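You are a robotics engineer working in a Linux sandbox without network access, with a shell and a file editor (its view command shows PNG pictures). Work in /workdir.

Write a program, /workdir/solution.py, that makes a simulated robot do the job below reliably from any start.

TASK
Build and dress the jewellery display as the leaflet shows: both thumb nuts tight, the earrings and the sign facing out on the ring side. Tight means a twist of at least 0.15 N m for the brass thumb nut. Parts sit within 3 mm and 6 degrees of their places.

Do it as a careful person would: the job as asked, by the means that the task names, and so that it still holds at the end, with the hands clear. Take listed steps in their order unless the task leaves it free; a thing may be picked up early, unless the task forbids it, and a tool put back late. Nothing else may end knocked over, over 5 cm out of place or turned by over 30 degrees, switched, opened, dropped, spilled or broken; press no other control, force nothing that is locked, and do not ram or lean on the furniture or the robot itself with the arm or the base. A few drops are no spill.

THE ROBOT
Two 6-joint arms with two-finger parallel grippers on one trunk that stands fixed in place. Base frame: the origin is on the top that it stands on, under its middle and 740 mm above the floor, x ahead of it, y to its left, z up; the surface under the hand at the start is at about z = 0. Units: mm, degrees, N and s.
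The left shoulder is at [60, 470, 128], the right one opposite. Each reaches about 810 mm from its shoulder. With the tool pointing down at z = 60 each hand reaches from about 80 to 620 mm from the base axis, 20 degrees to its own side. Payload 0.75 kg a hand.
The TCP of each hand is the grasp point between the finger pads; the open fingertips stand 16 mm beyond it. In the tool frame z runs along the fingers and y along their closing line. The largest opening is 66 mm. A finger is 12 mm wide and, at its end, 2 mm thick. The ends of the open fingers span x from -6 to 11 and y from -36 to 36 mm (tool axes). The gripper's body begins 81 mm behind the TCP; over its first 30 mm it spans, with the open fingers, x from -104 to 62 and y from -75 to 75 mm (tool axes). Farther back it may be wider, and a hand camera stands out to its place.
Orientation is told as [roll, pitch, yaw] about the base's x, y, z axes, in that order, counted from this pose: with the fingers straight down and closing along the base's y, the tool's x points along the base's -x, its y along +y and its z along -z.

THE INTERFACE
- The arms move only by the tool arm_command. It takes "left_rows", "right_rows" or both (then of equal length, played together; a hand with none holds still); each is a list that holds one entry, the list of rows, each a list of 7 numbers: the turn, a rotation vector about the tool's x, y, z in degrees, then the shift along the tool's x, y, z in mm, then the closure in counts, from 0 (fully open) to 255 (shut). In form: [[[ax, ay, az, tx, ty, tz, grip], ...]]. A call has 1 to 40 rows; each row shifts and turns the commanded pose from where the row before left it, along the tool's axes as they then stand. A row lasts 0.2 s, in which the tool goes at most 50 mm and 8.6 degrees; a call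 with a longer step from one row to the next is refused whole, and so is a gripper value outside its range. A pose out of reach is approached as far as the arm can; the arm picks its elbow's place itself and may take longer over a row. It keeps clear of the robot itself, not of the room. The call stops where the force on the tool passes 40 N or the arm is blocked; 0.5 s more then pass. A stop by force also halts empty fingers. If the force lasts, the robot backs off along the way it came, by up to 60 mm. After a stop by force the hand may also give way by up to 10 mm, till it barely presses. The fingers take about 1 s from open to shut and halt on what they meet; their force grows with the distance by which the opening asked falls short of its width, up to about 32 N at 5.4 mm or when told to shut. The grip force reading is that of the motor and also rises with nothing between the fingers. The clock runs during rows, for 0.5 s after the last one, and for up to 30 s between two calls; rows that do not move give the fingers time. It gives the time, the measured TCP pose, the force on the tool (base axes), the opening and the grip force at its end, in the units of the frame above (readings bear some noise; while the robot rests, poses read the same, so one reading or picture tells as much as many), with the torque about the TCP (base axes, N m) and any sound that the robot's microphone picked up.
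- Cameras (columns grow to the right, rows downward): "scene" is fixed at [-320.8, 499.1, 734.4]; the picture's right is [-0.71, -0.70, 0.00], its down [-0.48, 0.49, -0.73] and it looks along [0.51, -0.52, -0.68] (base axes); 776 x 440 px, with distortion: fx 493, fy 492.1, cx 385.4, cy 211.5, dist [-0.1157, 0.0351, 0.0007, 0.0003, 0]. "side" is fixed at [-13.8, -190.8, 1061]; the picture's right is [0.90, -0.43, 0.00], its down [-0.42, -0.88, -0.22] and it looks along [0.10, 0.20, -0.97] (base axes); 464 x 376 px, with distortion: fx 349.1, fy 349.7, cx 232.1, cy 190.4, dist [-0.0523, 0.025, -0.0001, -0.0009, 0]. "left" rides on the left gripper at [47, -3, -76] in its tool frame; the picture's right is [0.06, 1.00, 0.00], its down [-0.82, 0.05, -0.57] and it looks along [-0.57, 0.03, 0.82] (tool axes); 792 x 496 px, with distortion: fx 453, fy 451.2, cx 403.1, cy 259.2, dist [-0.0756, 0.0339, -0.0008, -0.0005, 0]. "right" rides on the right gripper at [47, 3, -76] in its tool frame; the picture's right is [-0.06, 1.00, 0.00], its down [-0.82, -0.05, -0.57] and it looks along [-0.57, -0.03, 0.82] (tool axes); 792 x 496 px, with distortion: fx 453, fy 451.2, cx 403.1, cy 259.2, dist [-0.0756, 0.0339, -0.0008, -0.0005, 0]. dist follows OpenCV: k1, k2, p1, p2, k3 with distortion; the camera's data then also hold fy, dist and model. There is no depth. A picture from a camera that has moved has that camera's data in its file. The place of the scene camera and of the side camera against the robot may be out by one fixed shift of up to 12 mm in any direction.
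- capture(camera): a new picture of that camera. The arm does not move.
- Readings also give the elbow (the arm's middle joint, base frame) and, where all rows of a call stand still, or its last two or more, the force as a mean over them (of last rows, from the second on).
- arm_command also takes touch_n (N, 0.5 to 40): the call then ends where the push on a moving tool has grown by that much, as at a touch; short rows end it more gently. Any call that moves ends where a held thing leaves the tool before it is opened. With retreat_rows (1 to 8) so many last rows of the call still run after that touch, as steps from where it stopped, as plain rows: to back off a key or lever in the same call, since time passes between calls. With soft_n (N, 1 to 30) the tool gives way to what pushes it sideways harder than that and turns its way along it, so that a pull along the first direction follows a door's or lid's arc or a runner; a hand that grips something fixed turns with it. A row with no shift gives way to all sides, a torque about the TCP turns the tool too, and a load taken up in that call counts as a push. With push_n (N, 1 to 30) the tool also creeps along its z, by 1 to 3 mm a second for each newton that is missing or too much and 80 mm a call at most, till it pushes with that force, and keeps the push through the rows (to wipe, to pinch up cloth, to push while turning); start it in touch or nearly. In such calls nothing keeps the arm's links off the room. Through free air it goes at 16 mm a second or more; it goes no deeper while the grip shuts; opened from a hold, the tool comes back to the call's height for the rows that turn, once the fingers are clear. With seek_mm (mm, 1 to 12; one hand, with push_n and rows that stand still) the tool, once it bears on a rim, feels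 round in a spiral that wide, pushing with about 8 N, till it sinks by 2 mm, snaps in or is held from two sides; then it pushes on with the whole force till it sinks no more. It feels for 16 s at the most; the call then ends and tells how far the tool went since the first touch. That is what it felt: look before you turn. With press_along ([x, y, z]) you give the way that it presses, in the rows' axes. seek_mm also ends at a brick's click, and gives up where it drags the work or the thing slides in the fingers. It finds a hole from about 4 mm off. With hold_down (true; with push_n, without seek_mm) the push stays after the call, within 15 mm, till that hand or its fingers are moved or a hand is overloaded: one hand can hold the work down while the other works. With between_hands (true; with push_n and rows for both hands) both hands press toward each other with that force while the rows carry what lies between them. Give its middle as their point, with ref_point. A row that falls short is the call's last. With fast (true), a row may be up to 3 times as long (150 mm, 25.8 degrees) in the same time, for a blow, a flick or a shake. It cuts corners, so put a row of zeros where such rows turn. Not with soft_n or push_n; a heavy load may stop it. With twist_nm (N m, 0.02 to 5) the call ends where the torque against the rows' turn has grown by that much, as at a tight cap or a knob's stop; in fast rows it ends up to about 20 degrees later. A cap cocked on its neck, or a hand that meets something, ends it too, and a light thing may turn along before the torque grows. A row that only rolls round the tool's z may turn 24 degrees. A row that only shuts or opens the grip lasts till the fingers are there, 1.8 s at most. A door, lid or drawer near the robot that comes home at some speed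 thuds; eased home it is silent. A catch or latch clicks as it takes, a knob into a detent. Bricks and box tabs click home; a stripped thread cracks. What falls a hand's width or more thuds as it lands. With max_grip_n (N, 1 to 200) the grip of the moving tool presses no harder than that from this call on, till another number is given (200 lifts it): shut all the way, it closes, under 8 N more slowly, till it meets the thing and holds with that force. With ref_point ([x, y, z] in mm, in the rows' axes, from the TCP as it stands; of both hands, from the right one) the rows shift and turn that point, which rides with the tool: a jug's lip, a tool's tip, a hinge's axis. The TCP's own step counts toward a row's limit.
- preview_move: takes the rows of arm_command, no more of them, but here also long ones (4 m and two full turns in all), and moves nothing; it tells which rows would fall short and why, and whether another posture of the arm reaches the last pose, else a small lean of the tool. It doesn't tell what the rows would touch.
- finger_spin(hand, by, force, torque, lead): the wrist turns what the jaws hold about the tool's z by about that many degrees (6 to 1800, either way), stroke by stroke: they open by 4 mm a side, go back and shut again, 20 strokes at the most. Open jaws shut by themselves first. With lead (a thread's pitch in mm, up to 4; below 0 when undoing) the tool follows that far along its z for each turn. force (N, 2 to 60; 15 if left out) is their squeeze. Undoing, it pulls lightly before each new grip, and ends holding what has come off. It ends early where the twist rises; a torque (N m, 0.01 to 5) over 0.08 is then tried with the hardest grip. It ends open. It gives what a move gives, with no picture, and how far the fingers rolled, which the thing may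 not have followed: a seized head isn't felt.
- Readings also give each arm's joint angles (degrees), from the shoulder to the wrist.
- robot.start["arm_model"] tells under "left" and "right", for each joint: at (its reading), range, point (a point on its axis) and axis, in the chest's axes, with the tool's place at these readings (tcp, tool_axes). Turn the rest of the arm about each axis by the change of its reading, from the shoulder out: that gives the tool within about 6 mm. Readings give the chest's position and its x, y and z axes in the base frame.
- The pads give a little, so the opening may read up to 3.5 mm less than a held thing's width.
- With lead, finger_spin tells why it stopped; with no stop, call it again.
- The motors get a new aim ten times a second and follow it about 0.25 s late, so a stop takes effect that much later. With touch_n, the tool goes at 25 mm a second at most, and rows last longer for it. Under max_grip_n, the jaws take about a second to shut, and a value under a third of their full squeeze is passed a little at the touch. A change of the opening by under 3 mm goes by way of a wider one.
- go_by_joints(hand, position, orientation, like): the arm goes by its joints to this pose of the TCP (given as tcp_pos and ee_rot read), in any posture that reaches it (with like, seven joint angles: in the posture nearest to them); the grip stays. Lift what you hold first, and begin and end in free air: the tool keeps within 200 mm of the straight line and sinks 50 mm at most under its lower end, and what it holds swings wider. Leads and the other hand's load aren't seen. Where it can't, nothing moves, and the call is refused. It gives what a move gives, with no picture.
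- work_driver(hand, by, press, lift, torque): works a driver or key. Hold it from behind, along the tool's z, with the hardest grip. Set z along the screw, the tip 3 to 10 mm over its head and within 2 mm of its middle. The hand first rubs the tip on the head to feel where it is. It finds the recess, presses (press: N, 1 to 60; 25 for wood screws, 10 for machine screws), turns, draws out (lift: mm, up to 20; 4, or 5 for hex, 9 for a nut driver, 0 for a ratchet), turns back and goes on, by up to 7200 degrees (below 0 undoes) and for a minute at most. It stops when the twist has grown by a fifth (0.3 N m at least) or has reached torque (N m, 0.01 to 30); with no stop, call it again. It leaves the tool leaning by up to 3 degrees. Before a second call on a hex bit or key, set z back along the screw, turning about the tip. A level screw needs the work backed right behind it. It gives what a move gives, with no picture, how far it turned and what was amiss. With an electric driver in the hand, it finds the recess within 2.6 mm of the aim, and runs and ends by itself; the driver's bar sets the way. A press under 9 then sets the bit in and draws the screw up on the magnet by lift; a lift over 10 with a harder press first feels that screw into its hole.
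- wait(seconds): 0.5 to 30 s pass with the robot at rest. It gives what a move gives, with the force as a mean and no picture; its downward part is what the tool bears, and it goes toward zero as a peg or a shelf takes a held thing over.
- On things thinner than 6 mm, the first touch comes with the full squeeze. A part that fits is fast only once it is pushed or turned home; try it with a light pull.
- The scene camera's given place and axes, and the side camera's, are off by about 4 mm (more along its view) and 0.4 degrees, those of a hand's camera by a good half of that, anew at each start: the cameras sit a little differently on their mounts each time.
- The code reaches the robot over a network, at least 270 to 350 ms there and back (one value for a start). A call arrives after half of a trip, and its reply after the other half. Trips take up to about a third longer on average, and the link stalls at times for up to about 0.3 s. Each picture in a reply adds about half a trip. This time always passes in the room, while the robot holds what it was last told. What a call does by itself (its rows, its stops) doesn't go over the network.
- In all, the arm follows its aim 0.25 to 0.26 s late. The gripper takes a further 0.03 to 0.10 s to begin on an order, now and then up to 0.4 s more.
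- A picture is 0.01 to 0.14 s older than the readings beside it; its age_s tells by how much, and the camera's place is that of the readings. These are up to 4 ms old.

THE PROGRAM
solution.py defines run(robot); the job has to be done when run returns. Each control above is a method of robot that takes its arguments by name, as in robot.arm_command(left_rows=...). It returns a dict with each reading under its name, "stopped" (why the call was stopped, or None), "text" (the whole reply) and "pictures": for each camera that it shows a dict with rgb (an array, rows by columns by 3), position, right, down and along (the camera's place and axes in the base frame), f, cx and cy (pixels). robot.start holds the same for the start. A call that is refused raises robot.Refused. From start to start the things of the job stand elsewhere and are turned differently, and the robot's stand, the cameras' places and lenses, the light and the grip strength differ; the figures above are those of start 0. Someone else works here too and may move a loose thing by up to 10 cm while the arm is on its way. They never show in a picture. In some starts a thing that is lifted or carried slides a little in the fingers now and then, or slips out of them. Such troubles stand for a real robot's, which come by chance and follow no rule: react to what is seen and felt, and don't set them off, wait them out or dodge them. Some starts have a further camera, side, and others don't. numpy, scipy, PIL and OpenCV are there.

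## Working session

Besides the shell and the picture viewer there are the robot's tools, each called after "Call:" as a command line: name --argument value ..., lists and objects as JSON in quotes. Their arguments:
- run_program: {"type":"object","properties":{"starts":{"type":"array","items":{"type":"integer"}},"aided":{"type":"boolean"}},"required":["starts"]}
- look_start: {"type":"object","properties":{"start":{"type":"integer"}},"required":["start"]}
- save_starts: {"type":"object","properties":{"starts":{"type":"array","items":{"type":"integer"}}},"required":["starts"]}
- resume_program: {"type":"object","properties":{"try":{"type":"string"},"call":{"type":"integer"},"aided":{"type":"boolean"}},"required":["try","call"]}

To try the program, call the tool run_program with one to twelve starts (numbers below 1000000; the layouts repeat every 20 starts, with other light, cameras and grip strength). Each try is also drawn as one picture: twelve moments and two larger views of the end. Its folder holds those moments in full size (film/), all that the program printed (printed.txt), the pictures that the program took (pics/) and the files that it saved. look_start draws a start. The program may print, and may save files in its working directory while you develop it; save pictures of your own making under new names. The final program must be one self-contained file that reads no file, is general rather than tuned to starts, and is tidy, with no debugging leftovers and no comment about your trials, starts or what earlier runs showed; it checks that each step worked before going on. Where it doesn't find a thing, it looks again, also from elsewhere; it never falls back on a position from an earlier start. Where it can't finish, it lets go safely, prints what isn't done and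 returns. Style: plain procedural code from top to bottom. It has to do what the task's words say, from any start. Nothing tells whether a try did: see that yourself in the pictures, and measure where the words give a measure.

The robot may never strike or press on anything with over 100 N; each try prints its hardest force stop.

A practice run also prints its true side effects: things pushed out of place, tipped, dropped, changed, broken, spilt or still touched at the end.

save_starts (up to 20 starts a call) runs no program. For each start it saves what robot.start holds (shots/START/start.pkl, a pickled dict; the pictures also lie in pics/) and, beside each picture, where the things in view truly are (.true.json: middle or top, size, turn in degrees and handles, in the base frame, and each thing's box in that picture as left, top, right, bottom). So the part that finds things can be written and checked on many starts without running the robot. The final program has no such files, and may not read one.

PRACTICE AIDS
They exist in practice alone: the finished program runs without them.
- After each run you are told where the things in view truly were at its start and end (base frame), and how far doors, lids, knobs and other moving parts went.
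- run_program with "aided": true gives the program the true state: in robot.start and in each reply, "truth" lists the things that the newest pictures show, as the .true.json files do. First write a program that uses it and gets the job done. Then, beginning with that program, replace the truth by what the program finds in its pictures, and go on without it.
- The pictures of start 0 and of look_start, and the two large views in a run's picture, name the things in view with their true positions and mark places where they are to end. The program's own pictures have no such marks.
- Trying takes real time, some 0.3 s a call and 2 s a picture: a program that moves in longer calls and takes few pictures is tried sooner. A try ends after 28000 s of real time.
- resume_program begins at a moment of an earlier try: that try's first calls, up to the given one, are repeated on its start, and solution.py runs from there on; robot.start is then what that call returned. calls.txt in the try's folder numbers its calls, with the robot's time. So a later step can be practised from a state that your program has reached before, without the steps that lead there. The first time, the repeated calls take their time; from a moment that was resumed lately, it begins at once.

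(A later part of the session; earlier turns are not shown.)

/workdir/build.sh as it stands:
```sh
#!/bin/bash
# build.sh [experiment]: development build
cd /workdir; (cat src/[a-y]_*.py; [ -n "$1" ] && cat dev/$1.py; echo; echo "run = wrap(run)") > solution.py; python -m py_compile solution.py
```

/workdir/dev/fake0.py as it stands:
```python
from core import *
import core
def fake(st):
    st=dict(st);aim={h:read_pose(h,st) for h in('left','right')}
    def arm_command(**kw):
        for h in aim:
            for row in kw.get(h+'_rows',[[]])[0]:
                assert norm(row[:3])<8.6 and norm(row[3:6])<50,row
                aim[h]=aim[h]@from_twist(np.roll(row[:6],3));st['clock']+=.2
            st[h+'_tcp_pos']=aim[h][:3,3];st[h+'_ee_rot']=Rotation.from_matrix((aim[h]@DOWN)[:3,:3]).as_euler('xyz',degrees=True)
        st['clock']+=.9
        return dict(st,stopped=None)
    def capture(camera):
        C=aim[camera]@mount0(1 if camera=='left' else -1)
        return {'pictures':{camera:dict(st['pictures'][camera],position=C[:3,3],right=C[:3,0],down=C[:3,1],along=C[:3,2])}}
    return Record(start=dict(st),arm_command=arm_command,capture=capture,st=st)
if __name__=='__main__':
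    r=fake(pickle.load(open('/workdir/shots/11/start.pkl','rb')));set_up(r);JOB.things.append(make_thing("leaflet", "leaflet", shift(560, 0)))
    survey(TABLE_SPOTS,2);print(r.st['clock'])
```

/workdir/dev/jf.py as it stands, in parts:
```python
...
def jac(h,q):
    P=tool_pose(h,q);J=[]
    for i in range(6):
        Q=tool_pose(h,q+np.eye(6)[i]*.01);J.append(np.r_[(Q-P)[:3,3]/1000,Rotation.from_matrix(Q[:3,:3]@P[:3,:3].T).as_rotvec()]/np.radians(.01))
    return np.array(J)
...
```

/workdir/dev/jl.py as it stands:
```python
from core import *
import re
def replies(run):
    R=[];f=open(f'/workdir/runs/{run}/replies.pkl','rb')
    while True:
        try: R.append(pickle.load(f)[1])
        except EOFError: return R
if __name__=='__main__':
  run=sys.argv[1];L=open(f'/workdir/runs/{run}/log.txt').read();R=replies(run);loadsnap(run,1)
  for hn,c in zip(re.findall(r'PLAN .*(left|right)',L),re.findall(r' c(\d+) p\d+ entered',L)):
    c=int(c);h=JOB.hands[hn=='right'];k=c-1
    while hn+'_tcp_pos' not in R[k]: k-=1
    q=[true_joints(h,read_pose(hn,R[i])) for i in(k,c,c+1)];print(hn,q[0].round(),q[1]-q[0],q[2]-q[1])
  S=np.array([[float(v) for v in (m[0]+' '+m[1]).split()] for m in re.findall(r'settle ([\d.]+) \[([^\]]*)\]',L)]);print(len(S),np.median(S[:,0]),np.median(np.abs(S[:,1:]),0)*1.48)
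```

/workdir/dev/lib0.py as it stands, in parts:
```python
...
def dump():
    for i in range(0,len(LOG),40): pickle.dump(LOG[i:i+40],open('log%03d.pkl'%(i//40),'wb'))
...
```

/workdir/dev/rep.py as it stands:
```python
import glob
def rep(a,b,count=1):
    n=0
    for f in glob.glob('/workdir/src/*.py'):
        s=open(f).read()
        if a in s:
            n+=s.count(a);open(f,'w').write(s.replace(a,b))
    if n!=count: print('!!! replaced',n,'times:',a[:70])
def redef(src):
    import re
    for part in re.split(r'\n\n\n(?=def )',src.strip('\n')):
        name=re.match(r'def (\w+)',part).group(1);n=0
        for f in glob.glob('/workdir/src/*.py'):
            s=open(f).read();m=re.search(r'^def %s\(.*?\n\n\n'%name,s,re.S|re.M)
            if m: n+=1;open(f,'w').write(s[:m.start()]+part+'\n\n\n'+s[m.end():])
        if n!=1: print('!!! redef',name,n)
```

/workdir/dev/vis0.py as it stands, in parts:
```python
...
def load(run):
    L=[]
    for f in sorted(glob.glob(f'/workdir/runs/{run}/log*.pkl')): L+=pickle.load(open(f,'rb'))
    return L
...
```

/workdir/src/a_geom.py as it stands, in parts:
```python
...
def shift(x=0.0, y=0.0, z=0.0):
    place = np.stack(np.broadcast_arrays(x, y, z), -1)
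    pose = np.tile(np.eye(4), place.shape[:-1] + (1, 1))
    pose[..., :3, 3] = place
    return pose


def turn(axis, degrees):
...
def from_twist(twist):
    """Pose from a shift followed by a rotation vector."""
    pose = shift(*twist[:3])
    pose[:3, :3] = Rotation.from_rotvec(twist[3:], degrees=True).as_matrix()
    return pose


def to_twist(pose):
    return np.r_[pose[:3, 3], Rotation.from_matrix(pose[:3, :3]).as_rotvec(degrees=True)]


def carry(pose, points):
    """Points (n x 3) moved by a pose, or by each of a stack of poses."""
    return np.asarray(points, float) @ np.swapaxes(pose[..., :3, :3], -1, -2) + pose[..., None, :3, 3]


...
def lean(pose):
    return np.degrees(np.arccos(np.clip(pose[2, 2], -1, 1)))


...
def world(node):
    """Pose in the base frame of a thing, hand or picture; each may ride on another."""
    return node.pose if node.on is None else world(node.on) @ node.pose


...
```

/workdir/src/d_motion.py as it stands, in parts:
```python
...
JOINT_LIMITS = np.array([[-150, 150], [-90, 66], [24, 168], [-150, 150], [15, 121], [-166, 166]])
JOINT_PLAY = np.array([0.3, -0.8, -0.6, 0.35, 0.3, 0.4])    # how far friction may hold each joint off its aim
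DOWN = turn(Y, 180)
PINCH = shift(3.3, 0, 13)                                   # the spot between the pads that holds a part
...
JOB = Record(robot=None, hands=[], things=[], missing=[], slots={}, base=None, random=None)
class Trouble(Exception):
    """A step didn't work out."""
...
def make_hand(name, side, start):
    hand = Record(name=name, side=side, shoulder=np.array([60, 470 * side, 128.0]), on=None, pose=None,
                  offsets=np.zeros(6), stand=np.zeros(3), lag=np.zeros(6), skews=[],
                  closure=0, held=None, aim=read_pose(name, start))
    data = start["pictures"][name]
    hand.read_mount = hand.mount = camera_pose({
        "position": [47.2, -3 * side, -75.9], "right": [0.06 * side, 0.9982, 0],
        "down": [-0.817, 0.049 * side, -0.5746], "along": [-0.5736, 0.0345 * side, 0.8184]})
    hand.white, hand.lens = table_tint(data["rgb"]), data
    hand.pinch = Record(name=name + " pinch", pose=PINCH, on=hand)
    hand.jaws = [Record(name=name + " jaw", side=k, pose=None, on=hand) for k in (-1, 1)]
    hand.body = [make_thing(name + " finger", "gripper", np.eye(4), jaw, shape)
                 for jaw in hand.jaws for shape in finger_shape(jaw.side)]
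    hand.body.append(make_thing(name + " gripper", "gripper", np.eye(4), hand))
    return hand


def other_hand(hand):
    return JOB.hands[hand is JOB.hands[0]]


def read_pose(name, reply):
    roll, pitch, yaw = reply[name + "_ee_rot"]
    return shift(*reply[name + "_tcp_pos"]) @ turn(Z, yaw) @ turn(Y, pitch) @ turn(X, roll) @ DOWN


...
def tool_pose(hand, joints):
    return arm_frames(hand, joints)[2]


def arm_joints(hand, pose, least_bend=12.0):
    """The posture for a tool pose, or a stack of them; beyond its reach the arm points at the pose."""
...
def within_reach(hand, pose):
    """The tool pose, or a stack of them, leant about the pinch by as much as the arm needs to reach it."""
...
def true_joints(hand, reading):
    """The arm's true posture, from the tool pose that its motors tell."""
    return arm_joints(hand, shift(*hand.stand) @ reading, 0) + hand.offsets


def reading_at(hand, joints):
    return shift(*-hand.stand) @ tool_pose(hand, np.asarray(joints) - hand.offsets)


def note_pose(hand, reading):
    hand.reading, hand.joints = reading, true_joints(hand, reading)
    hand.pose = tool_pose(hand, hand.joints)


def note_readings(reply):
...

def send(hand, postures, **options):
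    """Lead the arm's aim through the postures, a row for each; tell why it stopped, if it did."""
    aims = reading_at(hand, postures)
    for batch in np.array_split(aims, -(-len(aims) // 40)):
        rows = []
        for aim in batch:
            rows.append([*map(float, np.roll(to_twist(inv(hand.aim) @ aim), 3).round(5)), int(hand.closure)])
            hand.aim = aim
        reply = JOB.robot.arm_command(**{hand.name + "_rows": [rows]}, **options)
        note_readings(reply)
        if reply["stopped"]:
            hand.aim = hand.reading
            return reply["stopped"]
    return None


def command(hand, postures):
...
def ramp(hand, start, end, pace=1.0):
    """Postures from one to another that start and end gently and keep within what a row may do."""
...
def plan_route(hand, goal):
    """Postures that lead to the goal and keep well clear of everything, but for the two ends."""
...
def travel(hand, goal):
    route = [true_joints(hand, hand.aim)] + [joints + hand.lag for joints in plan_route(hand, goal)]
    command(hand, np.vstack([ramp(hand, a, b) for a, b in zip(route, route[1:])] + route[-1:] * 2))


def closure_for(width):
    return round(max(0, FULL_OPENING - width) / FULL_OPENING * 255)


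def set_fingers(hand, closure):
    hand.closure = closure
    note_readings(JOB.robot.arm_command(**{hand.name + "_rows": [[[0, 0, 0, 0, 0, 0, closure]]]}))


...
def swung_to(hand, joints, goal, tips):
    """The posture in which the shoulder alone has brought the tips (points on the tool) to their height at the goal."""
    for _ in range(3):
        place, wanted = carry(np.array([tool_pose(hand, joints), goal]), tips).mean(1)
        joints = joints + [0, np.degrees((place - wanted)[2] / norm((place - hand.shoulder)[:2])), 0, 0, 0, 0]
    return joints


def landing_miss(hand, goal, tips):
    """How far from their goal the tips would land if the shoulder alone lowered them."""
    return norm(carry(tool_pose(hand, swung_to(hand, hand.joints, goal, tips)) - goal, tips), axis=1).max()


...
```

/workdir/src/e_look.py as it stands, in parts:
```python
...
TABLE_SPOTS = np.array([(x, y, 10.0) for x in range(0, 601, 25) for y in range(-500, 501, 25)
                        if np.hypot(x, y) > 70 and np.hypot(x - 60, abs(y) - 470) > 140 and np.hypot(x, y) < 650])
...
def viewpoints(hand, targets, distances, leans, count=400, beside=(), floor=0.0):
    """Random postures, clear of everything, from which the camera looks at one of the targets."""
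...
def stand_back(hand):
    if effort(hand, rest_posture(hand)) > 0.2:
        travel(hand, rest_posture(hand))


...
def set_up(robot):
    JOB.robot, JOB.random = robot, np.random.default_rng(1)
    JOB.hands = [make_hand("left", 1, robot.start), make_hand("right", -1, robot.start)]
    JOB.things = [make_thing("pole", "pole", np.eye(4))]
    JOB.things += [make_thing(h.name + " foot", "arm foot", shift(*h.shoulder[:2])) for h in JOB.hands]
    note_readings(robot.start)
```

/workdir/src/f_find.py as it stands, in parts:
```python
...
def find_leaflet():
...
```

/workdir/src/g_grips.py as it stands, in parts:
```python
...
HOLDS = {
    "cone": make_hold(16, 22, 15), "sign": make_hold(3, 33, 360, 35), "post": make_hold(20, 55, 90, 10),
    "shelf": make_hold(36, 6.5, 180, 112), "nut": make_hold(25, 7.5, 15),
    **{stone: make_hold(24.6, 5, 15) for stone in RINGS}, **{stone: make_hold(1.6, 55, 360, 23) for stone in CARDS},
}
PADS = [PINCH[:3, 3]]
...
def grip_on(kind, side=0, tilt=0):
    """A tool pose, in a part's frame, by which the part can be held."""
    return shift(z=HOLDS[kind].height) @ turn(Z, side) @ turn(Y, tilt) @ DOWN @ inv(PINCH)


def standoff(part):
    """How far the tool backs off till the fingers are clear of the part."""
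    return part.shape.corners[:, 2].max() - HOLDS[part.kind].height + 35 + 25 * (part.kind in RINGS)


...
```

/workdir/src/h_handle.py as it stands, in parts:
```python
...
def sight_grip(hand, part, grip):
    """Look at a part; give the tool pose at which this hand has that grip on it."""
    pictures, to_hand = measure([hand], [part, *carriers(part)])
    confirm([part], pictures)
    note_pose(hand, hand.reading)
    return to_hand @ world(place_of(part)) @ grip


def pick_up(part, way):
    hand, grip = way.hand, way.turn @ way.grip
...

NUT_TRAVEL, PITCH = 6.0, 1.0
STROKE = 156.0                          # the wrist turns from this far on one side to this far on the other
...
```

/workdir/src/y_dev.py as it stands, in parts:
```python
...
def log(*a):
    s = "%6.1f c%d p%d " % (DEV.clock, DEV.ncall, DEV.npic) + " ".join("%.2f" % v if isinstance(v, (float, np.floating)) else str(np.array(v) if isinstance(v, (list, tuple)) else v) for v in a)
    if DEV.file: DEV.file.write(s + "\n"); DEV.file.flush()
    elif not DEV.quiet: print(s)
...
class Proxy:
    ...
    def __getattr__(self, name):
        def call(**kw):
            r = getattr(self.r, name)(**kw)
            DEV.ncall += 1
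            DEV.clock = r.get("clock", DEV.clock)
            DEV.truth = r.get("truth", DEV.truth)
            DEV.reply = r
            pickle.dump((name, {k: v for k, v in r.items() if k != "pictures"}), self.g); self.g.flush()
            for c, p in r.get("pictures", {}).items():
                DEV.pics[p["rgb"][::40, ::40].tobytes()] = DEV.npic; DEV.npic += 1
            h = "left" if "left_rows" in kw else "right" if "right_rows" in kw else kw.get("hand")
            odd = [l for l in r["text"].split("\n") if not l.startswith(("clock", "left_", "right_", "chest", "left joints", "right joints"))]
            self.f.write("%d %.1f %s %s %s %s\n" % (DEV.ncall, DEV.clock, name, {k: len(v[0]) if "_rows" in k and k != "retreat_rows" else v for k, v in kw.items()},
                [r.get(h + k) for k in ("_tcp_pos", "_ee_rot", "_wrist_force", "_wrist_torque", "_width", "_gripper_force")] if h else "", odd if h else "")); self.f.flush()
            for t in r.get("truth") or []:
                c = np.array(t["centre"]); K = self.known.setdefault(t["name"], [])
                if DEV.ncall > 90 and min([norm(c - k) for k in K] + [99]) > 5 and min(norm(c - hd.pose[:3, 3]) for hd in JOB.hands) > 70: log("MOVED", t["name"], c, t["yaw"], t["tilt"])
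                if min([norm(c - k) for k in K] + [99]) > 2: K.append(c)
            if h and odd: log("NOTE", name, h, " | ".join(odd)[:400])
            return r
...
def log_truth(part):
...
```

View /workdir/v/a.png

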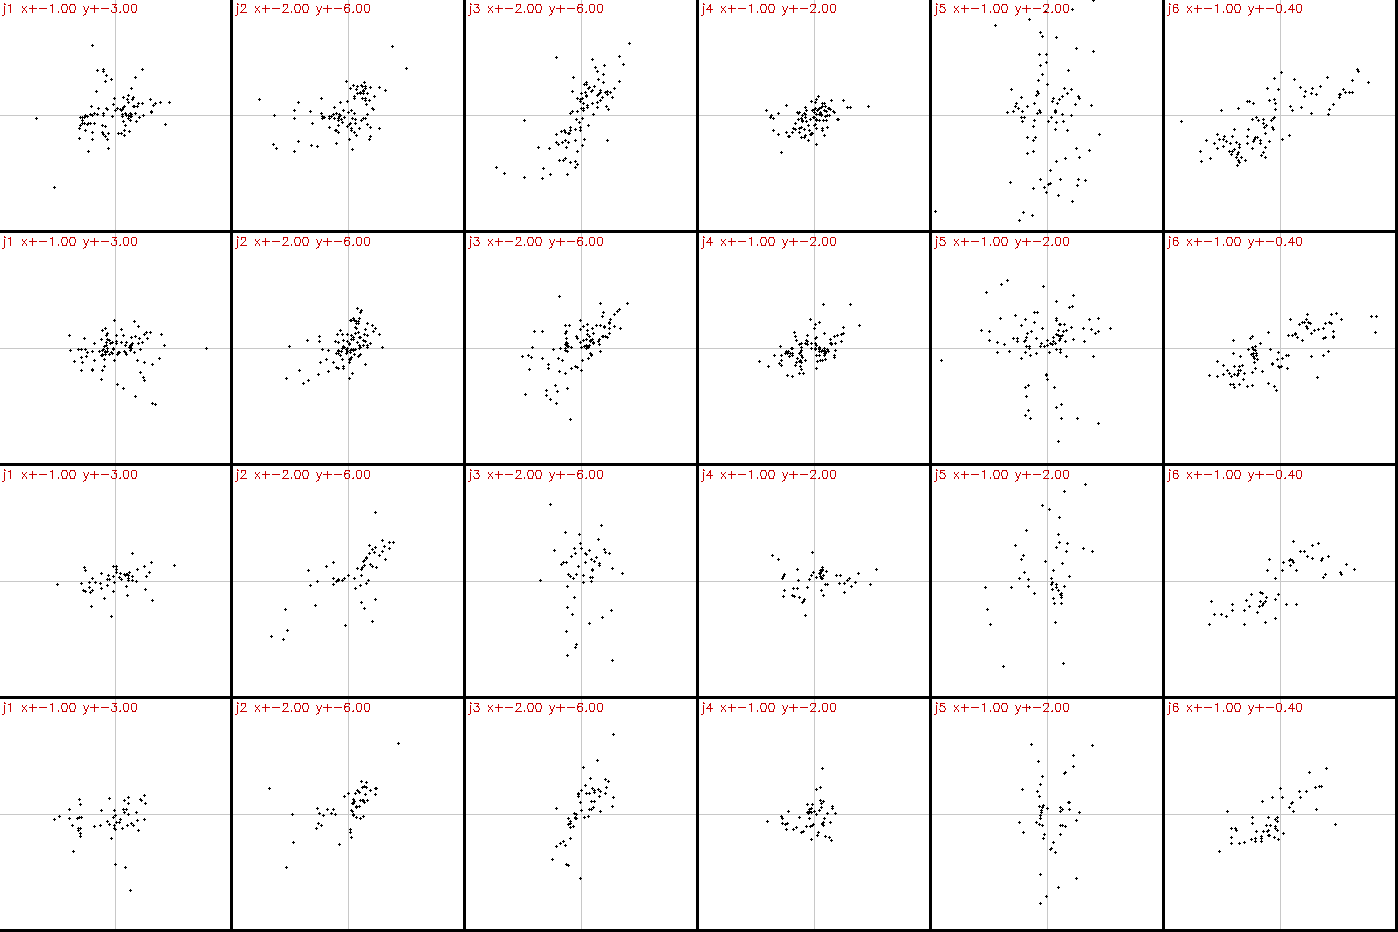

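```bash
cd /workdir; cat > dev/x6.py <<'E'
def run(robot):
    set_up(robot)
    JOB.things.append(find_leaflet())
    D = []
    h = JOB.hands[1]
    p = h.reading[:3, 3].round() + [0, -20, 20]
    r = robot.go_by_joints(hand="right", position=[float(v) for v in p], orientation=[0, 0, 0])
    note_readings(r); h.aim = shift(*p) @ DOWN
    log(r["text"])
    for h in JOB.hands:
        stand_back(other_hand(h))
        for q in viewpoints(h, TABLE_SPOTS, (260, 340), (0, 55), 1500, [other_hand(h).joints], 140)[:14]:
            travel(h, q)
            o = [h.joints - q]
            for s in (1, -1):
                command(h, q + np.outer([3, 3, 2.25, 1.5, .75, 0, 0], JOINT_PLAY * s))
                o.append(h.joints - q)
            D.append((h.side, q, *o))
    pickle.dump(D, open("D.pkl", "wb"))
E
./build.sh x6
```

```text
(no output)
```

Call:
run_program --starts '[1,3,5]' --aided true

```text
start 1: the program ran to its end; ended at 307 s after 91 calls; force stops 0; side effects: none; picture: runs/016_start1/film.png
truly, at the start (base frame, mm): display base middle [407.0, 16.0, 13.0], turned -89.0 degrees; square post middle [433.0, 180.0, 60.0], turned -89.0 degrees; square post middle [419.0, -199.0, 60.0], turned -58.0 degrees; slotted shelf middle [127.0, -95.0, 8.0], turned 73.0 degrees; ring cone middle [246.0, 87.0, 27.0], turned 142.0 degrees; jade ring middle [516.0, 60.0, 5.0], turned 12.0 degrees; ring cone middle [189.0, 143.0, 27.0], turned -51.0 degrees; amber ring middle [230.0, 341.0, 5.0], turned -128.0 degrees; ring cone middle [324.0, 260.0, 27.0], turned 157.0 degrees; amethyst ring middle [461.0, 396.0, 5.0], turned -109.0 degrees; turquoise earring card middle [388.0, -405.0, 41.0], turned -64.0 degrees; carnelian earring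 card middle [413.0, -298.0, 41.0], turned -64.0 degrees; lapis earring card middle [350.0, -329.0, 41.0], turned -64.0 degrees; small sign middle [450.0, -374.0, 31.0], turned -64.0 degrees; brass thumb nut middle [286.0, 151.0, 8.0], turned 141.0 degrees; brass thumb nut middle [524.0, -246.0, 8.0], turned -99.0 degrees
truly, at the end (base frame, mm): display base middle [407.0, 16.0, 13.0], turned -89.0 degrees; square post middle [433.0, 180.0, 60.0], turned -89.0 degrees; square post middle [419.0, -199.0, 60.0], turned -58.0 degrees; slotted shelf middle [127.0, -95.0, 8.0], turned 73.0 degrees; ring cone middle [246.0, 87.0, 27.0], turned 142.0 degrees; jade ring middle [516.0, 60.0, 5.0], turned 12.0 degrees; ring cone middle [189.0, 143.0, 27.0], turned -51.0 degrees; amber ring middle [230.0, 341.0, 5.0], turned -128.0 degrees; ring cone middle [324.0, 260.0, 27.0], turned 157.0 degrees; amethyst ring middle [461.0, 396.0, 5.0], turned -109.0 degrees; turquoise earring card middle [388.0, -405.0, 41.0], turned -64.0 degrees; carnelian earring card middle [413.0, -298.0, 41.0], turned -64.0 degrees; lapis earring card middle [350.0, -329.0, 41.0], turned -64.0 degrees; small sign middle [450.0, -374.0, 31.0], turned -64.0 degrees; brass thumb nut middle [286.0, 151.0, 8.0], turned 141.0 degrees; brass thumb nut middle [524.0, -246.0, 8.0], turned -99.0 degrees

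start 3: the program ran to its end; ended at 313 s after 91 calls; force stops 0; side effects: none; picture: runs/016_start3/film.png
truly, at the start (base frame, mm): display base middle [344.0, -38.0, 13.0], turned -103.0 degrees; square post middle [439.0, 205.0, 60.0], turned -96.0 degrees; square post middle [417.0, -220.0, 60.0], turned -125.0 degrees; slotted shelf middle [155.0, -96.0, 8.0], turned -82.0 degrees; ring cone middle [407.0, 140.0, 27.0], turned 95.0 degrees; jade ring middle [300.0, 189.0, 5.0], turned -92.0 degrees; ring cone middle [487.0, 22.0, 27.0], turned -35.0 degrees; amber ring middle [273.0, 398.0, 5.0], turned 19.0 degrees; ring cone middle [290.0, 325.0, 27.0], turned -7.0 degrees; amethyst ring middle [493.0, 139.0, 5.0], turned 27.0 degrees; turquoise earring card middle [304.0, -372.0, 41.0], turned -90.0 degrees; carnelian earring card middle [374.0, -287.0, 41.0], turned -90.0 degrees; lapis earring card middle [304.0, -287.0, 41.0], turned -90.0 degrees; small sign middle [373.0, -372.0, 31.0], turned -90.0 degrees; brass thumb nut middle [321.0, 271.0, 8.0], turned 131.0 degrees; brass thumb nut middle [468.0, -294.0, 8.0], turned -27.0 degrees
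truly, at the end (base frame, mm): display base middle [344.0, -38.0, 13.0], turned -103.0 degrees; square post middle [439.0, 205.0, 60.0], turned -96.0 degrees; square post middle [417.0, -220.0, 60.0], turned -125.0 degrees; slotted shelf middle [155.0, -96.0, 8.0], turned -82.0 degrees; ring cone middle [407.0, 140.0, 27.0], turned 95.0 degrees; jade ring middle [300.0, 189.0, 5.0], turned -92.0 degrees; ring cone middle [487.0, 22.0, 27.0], turned -35.0 degrees; amber ring middle [273.0, 398.0, 5.0], turned 19.0 degrees; ring cone middle [290.0, 325.0, 27.0], turned -7.0 degrees; amethyst ring middle [493.0, 139.0, 5.0], turned 27.0 degrees; turquoise earring card middle [304.0, -372.0, 41.0], turned -90.0 degrees; carnelian earring card middle [374.0, -287.0, 41.0], turned -90.0 degrees; lapis earring card middle [304.0, -287.0, 41.0], turned -90.0 degrees; small sign middle [373.0, -372.0, 31.0], turned -90.0 degrees; brass thumb nut middle [321.0, 271.0, 8.0], turned 131.0 degrees; brass thumb nut middle [468.0, -294.0, 8.0], turned -27.0 degrees

start 5: the program ran to its end; ended at 305 s after 92 calls; force stops 0; side effects: none; picture: runs/016_start5/film.png
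truly, at the start (base frame, mm): display base middle [380.0, 30.0, 13.0], turned -97.0 degrees; square post middle [446.0, 247.0, 60.0], turned -120.0 degrees; square post middle [418.0, -159.0, 60.0], turned -94.0 degrees; slotted shelf middle [240.0, 20.0, 8.0], turned -86.0 degrees; ring cone middle [175.0, 229.0, 27.0], turned -163.0 degrees; jade ring middle [375.0, 229.0, 5.0], turned -46.0 degrees; ring cone middle [442.0, 325.0, 27.0], turned -27.0 degrees; amber ring middle [288.0, 323.0, 5.0], turned 14.0 degrees; ring cone middle [253.0, 192.0, 27.0], turned -8.0 degrees; amethyst ring middle [265.0, 243.0, 5.0], turned 121.0 degrees; turquoise earring card middle [299.0, -377.0, 41.0], turned -85.0 degrees; carnelian earring card middle [362.0, -287.0, 41.0], turned -85.0 degrees; lapis earring card middle [292.0, -293.0, 41.0], turned -85.0 degrees; small sign middle [368.0, -371.0, 31.0], turned -85.0 degrees; brass thumb nut middle [150.0, 25.0, 8.0], turned -126.0 degrees; brass thumb nut middle [550.0, -249.0, 8.0], turned -108.0 degrees
truly, at the end (base frame, mm): display base middle [380.0, 30.0, 13.0], turned -97.0 degrees; square post middle [446.0, 247.0, 60.0], turned -120.0 degrees; square post middle [418.0, -159.0, 60.0], turned -94.0 degrees; slotted shelf middle [240.0, 20.0, 8.0], turned -86.0 degrees; ring cone middle [175.0, 229.0, 27.0], turned -163.0 degrees; jade ring middle [375.0, 229.0, 5.0], turned -46.0 degrees; ring cone middle [442.0, 325.0, 27.0], turned -27.0 degrees; amber ring middle [288.0, 323.0, 5.0], turned 14.0 degrees; ring cone middle [253.0, 192.0, 27.0], turned -8.0 degrees; amethyst ring middle [265.0, 243.0, 5.0], turned 121.0 degrees; turquoise earring card middle [299.0, -377.0, 41.0], turned -85.0 degrees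; carnelian earring card middle [362.0, -287.0, 41.0], turned -85.0 degrees; lapis earring card middle [292.0, -293.0, 41.0], turned -85.0 degrees; small sign middle [368.0, -371.0, 31.0], turned -85.0 degrees; brass thumb nut middle [150.0, 25.0, 8.0], turned -126.0 degrees; leaflet middle [578.0, 35.0, 133.0], turned -90.0 degrees
```

```bash
cd /workdir/dev; cat > jf3.py <<'E'
from jf import *
from jl import replies
from fake0 import fake
for s in (1,3,5):
    run=f'016_start{s}';st=pickle.load(open(f'/workdir/shots/{s}/start.pkl','rb'));set_up(fake(st));D=pickle.load(open(f'/workdir/runs/{run}/D.pkl','rb'))
    for h in JOB.hands:
        q,t,a,b=map(np.array,zip(*[d[1:] for d in D if d[0]==h.side]));mid=(a+b)/2;g=np.array([-jac(h,x)[:,2] for x in q]);S=read_pose(h.name,st);A=tool_pose(h,q)
        def f(x): return np.r_[(arm_joints(h,S@from_twist(x[:6])@inv(S)@A)-q+g*x[6:12]*[0,1,1,1,1,0]-mid).ravel(),x*.001]
        x=least_squares(f,np.zeros(12)).x
        print(s,h.name,'play',((a-b)/2).mean(0),'+-',((a-b)/2).std(0),'\n   mid',mid.mean(0),'+-',mid.std(0),'\n   E',x[:6],'sag',x[7:11],'res',f(x)[:-12].reshape(-1,6).std(0),st[h.name+'_ee_rot'])
E
python jf3.py
```

```text
1 left play [ 0.24 -0.68 -0.35  0.18  0.03  0.2 ] +- [0.06 0.22 0.31 0.11 0.25 0.1 ] 
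   mid [-0.06  0.36  0.02  0.07  0.11 -0.12] +- [0.33 0.33 0.4  0.54 0.27 0.38] 
   E [ 0.15  0.29 -8.82  1.04 -0.92  0.01] sag [2.44 1.69 2.59 1.53] res [0.12 0.19 0.23 0.08 0.17 0.12] [0.9, 0.8, -0.3]
1 right play [ 0.24 -0.69 -0.29  0.17  0.07  0.29] +- [0.07 0.11 0.16 0.11 0.14 0.13] 
   mid [ 0.01  0.92  0.58 -0.    0.01  0.09] +- [0.06 0.28 0.19 0.16 0.14 0.17] 
   E [-0.03 -0.15 -1.67 -0.15 -0.27  0.02] sag [2.57 1.95 2.27 1.58] res [0.04 0.17 0.2  0.07 0.11 0.15] [-0.7, 0.8, 0.2]
3 left play [ 0.26 -0.71 -0.39  0.12 -0.01  0.21] +- [0.03 0.18 0.21 0.07 0.14 0.08] 
   mid [ 0.01  0.25  0.43 -0.18 -0.16  0.  ] +- [0.3  0.23 0.29 0.59 0.22 0.42] 
   E [ 1.22  1.5  -8.46  1.22 -0.61 -0.05] sag [2.37 1.79 2.35 0.96] res [0.03 0.17 0.18 0.12 0.13 0.11] [1.2, 0.6, -0.4]
3 right play [ 0.24 -0.65 -0.29  0.11 -0.01  0.36] +- [0.06 0.18 0.15 0.07 0.14 0.11] 
   mid [ 0.01  0.88  0.72 -0.   -0.04  0.06] +- [0.03 0.24 0.2  0.15 0.15 0.14] 
   E [ 0.1  -0.15 -0.06 -0.01 -0.11  0.02] sag [2.23 1.97 2.14 1.54] res [0.03 0.18 0.2  0.07 0.14 0.12] [-0.6, 0.7, 0.4]
5 left play [ 0.33 -0.7  -0.29  0.08  0.    0.3 ] +- [0.05 0.13 0.17 0.09 0.11 0.13] 
   mid [-0.02  0.37  0.07  0.03  0.03 -0.04] +- [0.29 0.27 0.41 0.51 0.23 0.38] 
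   E [-0.01 -0.06 -7.67  1.03 -0.79 -0.08] sag [2.19 1.79 2.01 0.36] res [0.07 0.19 0.16 0.09 0.12 0.14] [0.9, 0.8, -0.3]
5 right play [ 0.23 -0.65 -0.38  0.15 -0.03  0.17] +- [0.07 0.22 0.3  0.11 0.15 0.13] 
   mid [0.02 0.89 0.65 0.   0.02 0.09] +- [0.05 0.23 0.27 0.21 0.17 0.16] 
   E [ 0.2  -0.43 -0.37  0.01 -0.12  0.05] sag [2.4  1.58 2.98 2.04] res [0.06 0.19 0.26 0.08 0.13 0.13] [-1.0, 0.8, 0.4]
```

```bash
cd /workdir/dev; python - <<'E'
from rep import *
rep('''JOINT_PLAY = np.array([0.3, -0.8, -0.6, 0.35, 0.3, 0.4])    # how far friction may hold each joint off its aim
''','''JOINT_SAG = np.array([0, 2.3, 1.8, 2.4, 1.6, 0])            # under the arm's weight, for each metre of lever
JOINT_SWING = np.array([0.9, -2.4, -1.8, 1.05, 0.9, 1.2])   # from where each joint comes to an exact place
JOINT_PLAY = np.array([0.26, -0.68, -0.33, 0.13, 0.03, 0.26])       # how far short of its aim friction then stops it
''')
rep('''closure=0, held=None, aim=read_pose(name, start))''','''closure=0, held=None, taken=None, aim=None, target=None)''')
rep('''def send(hand''','''def sag(hand, joints):
    heights = tool_pose(hand, np.asarray(joints)[..., None, :] + 0.01 * np.eye(7, 6))[..., 2, 3]
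    return JOINT_SAG * np.degrees(heights[..., 6:] - heights[..., :6]) / 10


def note_aim(hand, aim):
    """Take this as the commanded pose; the target is the posture in which it leaves the arm."""
    hand.aim = aim
    hand.target = true_joints(hand, aim) + sag(hand, true_joints(hand, aim))


def send(hand''')
redef('''
def send(hand, postures):
    """Lead the arm through the postures, a row for each; tell why it stopped, if it did."""
    aims = reading_at(hand, postures - sag(hand, postures))
    for batch in np.array_split(aims, -(-len(aims) // 40)):
        rows = []
        for aim in batch:
            rows.append([*map(float, np.roll(to_twist(inv(hand.aim) @ aim), 3).round(5)), int(hand.closure)])
            hand.aim = aim
        reply = JOB.robot.arm_command(**{hand.name + "_rows": [rows]})
        note_readings(reply)
        note_aim(hand, hand.reading if reply["stopped"] else hand.aim)
        if reply["stopped"]:
            return reply["stopped"]
    return None


def travel(hand, goal):
    route = [hand.target] + plan_route(hand, goal)
    hand.lag = np.zeros(6)
    command(hand, np.vstack([ramp(hand, a, b) for a, b in zip(route, route[1:])] + [goal, goal]))


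def relax(hand):
    """Aim the arm at where it is, so that it barely presses down."""
    command(hand, ramp(hand, hand.target, hand.joints - JOINT_PLAY * [0, 0.6, 0, 0, 0, 0]))


def glide(hand, goal, speed):
    """Lead the tool along a straight line, with each joint's aim ahead by what its friction takes."""
    start = tool_pose(hand, hand.joints)
    twist = to_twist(inv(start) @ goal)
    count = int(max(norm(twist[:3]) / (0.2 * speed), norm(twist[3:]) / 3)) + 1
    path = arm_joints(hand, np.array([start @ from_twist(twist * (k + 1) / count) for k in range(count)]))
    path += np.abs(JOINT_PLAY) * np.tanh((path[-1] - hand.joints) / 0.5)
    command(hand, np.vstack([path, path[-1]]))


def settle(hand, goal, tips, tolerance, hover=0):
    """Bring the tips to their goal, or that far above it. Each joint comes from the same side each time."""
    posture = swung_to(hand, arm_joints(hand, goal), shift(z=hover) @ goal, tips)
    for attempt in range(12):
        path = posture + hand.lag - JOINT_PLAY + np.outer([1, 0.75, 0.5, 0.25, 0, 0], JOINT_SWING)
        command(hand, np.vstack([ramp(hand, hand.target, path[0])[1:], path]))
        hand.lag = (hand.lag + (posture - hand.joints) * max(0.25, 0.7 / (1 + attempt))).clip(-1, 1)
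        miss = landing_miss(hand, goal, tips) if hover else norm(carry(hand.pose - goal, tips))
        log("settle", miss, hand.joints - posture, hand.lag)
        if miss < tolerance * (1 + attempt / 10):
            return


def lower(hand, goal, tips):
    """Lower the tips by the shoulder alone, while friction holds the other joints where they have settled."""
    start, way = hand.joints - JOINT_PLAY * [0, 1, 0, 0, 0, 0], swung_to(hand, hand.joints, goal, tips) - hand.joints
    command(hand, start + np.outer([0, 0.3, 0.6, 0.8, 1, 1], way))
''')
rep('''    note_readings(robot.start)
''','''    for hand in JOB.hands:                      # a move to a given pose makes the commanded pose known
        place = [float(value) for value in robot.start[hand.name + "_tcp_pos"] + np.array([0, 20 * hand.side, 20])]
        note_readings(robot.go_by_joints(hand=hand.name, position=place, orientation=[0, 0, 0]))
        note_aim(hand, shift(*place) @ DOWN)
''')
rep('''        note_pose(hand, hand.reading)


def spot_base''','''        note_pose(hand, hand.reading)
        note_aim(hand, hand.aim)


def spot_base''')
s=open('/workdir/src/h_handle.py').read()
i=s.index('NUT_TRAVEL, PITCH =')
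s=s[:i]+'''PITCH = 1.0
STROKES, STROKE = 7, 305.0              # these bring a nut down to just short of the shelf
TIGHT, TWIST_AIM = 0.15, 0.195          # N m


def roll(hand, angle, step):
    """Turn the wrist alone by that angle, in steps of that size; give the torque against a clockwise turn."""
    send(hand, np.linspace(hand.target, hand.target + [0, 0, 0, 0, 0, angle], int(abs(angle) / step) + 2)[1:])
    return -hand.torque @ hand.reading[:3, 2]


def nut_grip(hand, nut, off_axis):
    """The grip from above for the start of a stroke, with the nut that far from the wrist's axis."""
    grip = grip_on("nut") @ shift(PINCH[0, 3] - off_axis)
    return turn(Z, arm_joints(hand, within_reach(hand, world(nut.on) @ grip))[5] + STROKE / 2) @ grip


def come_down_on(hand, nut):
    grip = nut_grip(hand, nut, 0)
    hand.closure = closure_for(50)
    travel(hand, arm_joints(hand, within_reach(hand, world(nut.on) @ grip @ shift(z=-standoff(nut)))))
    glide(hand, within_reach(hand, sight_grip(hand, nut, grip) @ shift(z=-2)), 30)


def lift_off(hand, nut):
    set_fingers(hand, closure_for(50))
    glide(hand, within_reach(hand, hand.pose @ shift(z=-standoff(nut))), 40)


def grip_anew(hand, nut, off_axis):
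    """Open the fingers, turn the wrist back, centre the fingers on the nut and shut them."""
    if hand.width < HOLDS["nut"].width - 3:
        lift_off(hand, nut)
        come_down_on(hand, nut)
    elif hand.closure == 255:
        set_fingers(hand, closure_for(50))
        roll(hand, -STROKE / 2 - hand.target[5], 23)
    goal = within_reach(hand, sight_grip(hand, nut, nut_grip(hand, nut, off_axis)))
    log("at nut", to_twist(inv(goal) @ hand.pose), 180 - lean(goal))
    if norm(carry(hand.pose - goal, PADS)) > 1.3:
        settle(hand, goal, PADS, 0.9)
    set_fingers(hand, 255)
    relax(hand)


def draw_tight(hand, friction):
    """Turn the nut on in small steps; give the most twist that it took, beyond that of its free run."""
    twists, most = [0, 0], 0
    while most < TWIST_AIM and len(twists) < 30 and hand.width > HOLDS["nut"].width - 3:
        twists.append(roll(hand, 3, 2) - friction)
        most = max(most, np.mean(twists[-3:]))
    log("twists", friction, twists, most, hand.width)
    return most


def tighten(nut):
    """Run the nut down its stud with strokes of the wrist, then draw it tight."""
    hand = min(JOB.hands, key=lambda one: norm(one.shoulder - world(nut)[:3, 3]))
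    stand_back(other_hand(hand))
    come_down_on(hand, nut)
    free_run, most = [], 0
    for _ in range(STROKES):
        grip_anew(hand, nut, 1.5)
        free_run.append(roll(hand, STROKE, 12))
        nut.on.pose = nut.on.pose @ shift(z=-STROKE / 360 * PITCH)
        log("stroke", hand.joints[5], free_run[-1], hand.width, nut.on.pose[2, 3], hand.force)
    for _ in range(6):
        grip_anew(hand, nut, 2.8)
        most = max(most, draw_tight(hand, np.median(free_run)))
        if most > TIGHT + 0.02:
            break
    lift_off(hand, nut)
    log_truth(nut)
    if most < TIGHT:
        raise Trouble("a nut doesn't come tight")


'''
open('/workdir/src/h_handle.py','w').write(s)
rep('''and min(norm(c - hd.pose[:3, 3]) for hd in JOB.hands) > 70: log''','''and min(norm(c - r.get(hd.name + "_tcp_pos", hd.pose[:3, 3])) for hd in JOB.hands) > 70: log''')
rep('''pickle.dump((name, {k: v for k, v in r.items() if k != "pictures"}), self.g); self.g.flush()''','''pickle.dump((name, dict({k: v for k, v in r.items() if k != "pictures"}, kw=kw)), self.g); self.g.flush()''')
E
cd ..; ./build.sh; cd dev; python - <<'E'
from core import *
h=Record(shoulder=np.array([60,470,128.]));q=np.array([-40,10,80,5,90,20.])
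print(sag(h,q),sag(h,np.array([q,q])).shape)
print(ramp(h,q,q+JOINT_SWING)[1:]-q, ramp(h,q,q+[0,0,0,0,0,8.1])[1:]-q, ramp(h,q,q+[0,0,0,0,0,16])[1:]-q,ramp(h,q,q+[0,0,0,0,0,60])[1:4]-q)
E
```

```text
[ 0.    0.94  0.54 -0.04 -0.    0.  ] (2, 6)
[[ 0.67 -1.8  -1.35  0.79  0.68  0.9 ]
 [ 0.9  -2.4  -1.8   1.05  0.9   1.2 ]] [[0.   0.   0.   0.   0.   6.08]
 [0.   0.   0.   0.   0.   8.1 ]] [[ 0.    0.    0.    0.    0.    8.  ]
 [ 0.    0.    0.    0.    0.   13.33]
 [ 0.    0.    0.    0.    0.   16.  ]] [[ 0.   0.   0.   0.   0.   7.5]
 [ 0.   0.   0.   0.   0.  15. ]
 [ 0.   0.   0.   0.   0.  22.5]]
```

```bash
cd /workdir; ls; ls src dev; wc -l src/*; cat build.sh resume.sh
```

```text
__pycache__
all.txt
build.sh
crop.py
dev
lay.py
mont.py
pics
resume.sh
runs
shots
solution.py
src
start0
v
dev:
X.pkl
a1.py
a10.py
a11.py
a2.py
a3.py
a4.py
a5.py
a6.py
a7.py
a8.py
a9.py
basetop.npy
c1.py
c2.py
cal.pkl
core.py
d1.py
e1.py
e2.py
e3.py
e4.py
e5.py
f1.py
fake0.py
jf.py
jf2.py
jf3.py
jl.py
kin.py
lg
lib0.py
m1.py
m2.py
ov.py
pl.py
pl2.py
pl3.py
r1.py
rep.py
s1.py
s2.py
sg.pkl
sh1.py
sh2.py
t1.py
t2.py
t3.py
t4.py
t5.py
t5b.py
t6.py
t7.py
t8.py
t9.py
tr.py
vis0.py
x1.py
x2.py
x3.py
x4.py
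x5.py
x6.py

src:
a_geom.py
b_model.py
c_vision.py
d_motion.py
e_look.py
f_find.py
g_grips.py
h_handle.py
i_job.py
y_dev.py
   83 src/a_geom.py
  119 src/b_model.py
  237 src/c_vision.py
  323 src/d_motion.py
  213 src/e_look.py
  101 src/f_find.py
   94 src/g_grips.py
  256 src/h_handle.py
   85 src/i_job.py
   72 src/y_dev.py
 1583 total
#!/bin/bash
# build.sh [experiment]: development build
cd /workdir; (cat src/[a-y]_*.py; [ -n "$1" ] && cat dev/$1.py; echo; echo "run = wrap(run)") > solution.py; python -m py_compile solution.py
#!/bin/bash
# resume.sh xN RUN SNAP
cd /workdir; ./build.sh $1
python - <<PY >> solution.py
import base64,zlib
print('STATE=%r'%base64.b64encode(zlib.compress(open('/workdir/runs/$2/snap%03d.pkl'%$3,'rb').read())))
PY
grep " SNAP $3 " runs/$2/log.txt; wc -c solution.py
```

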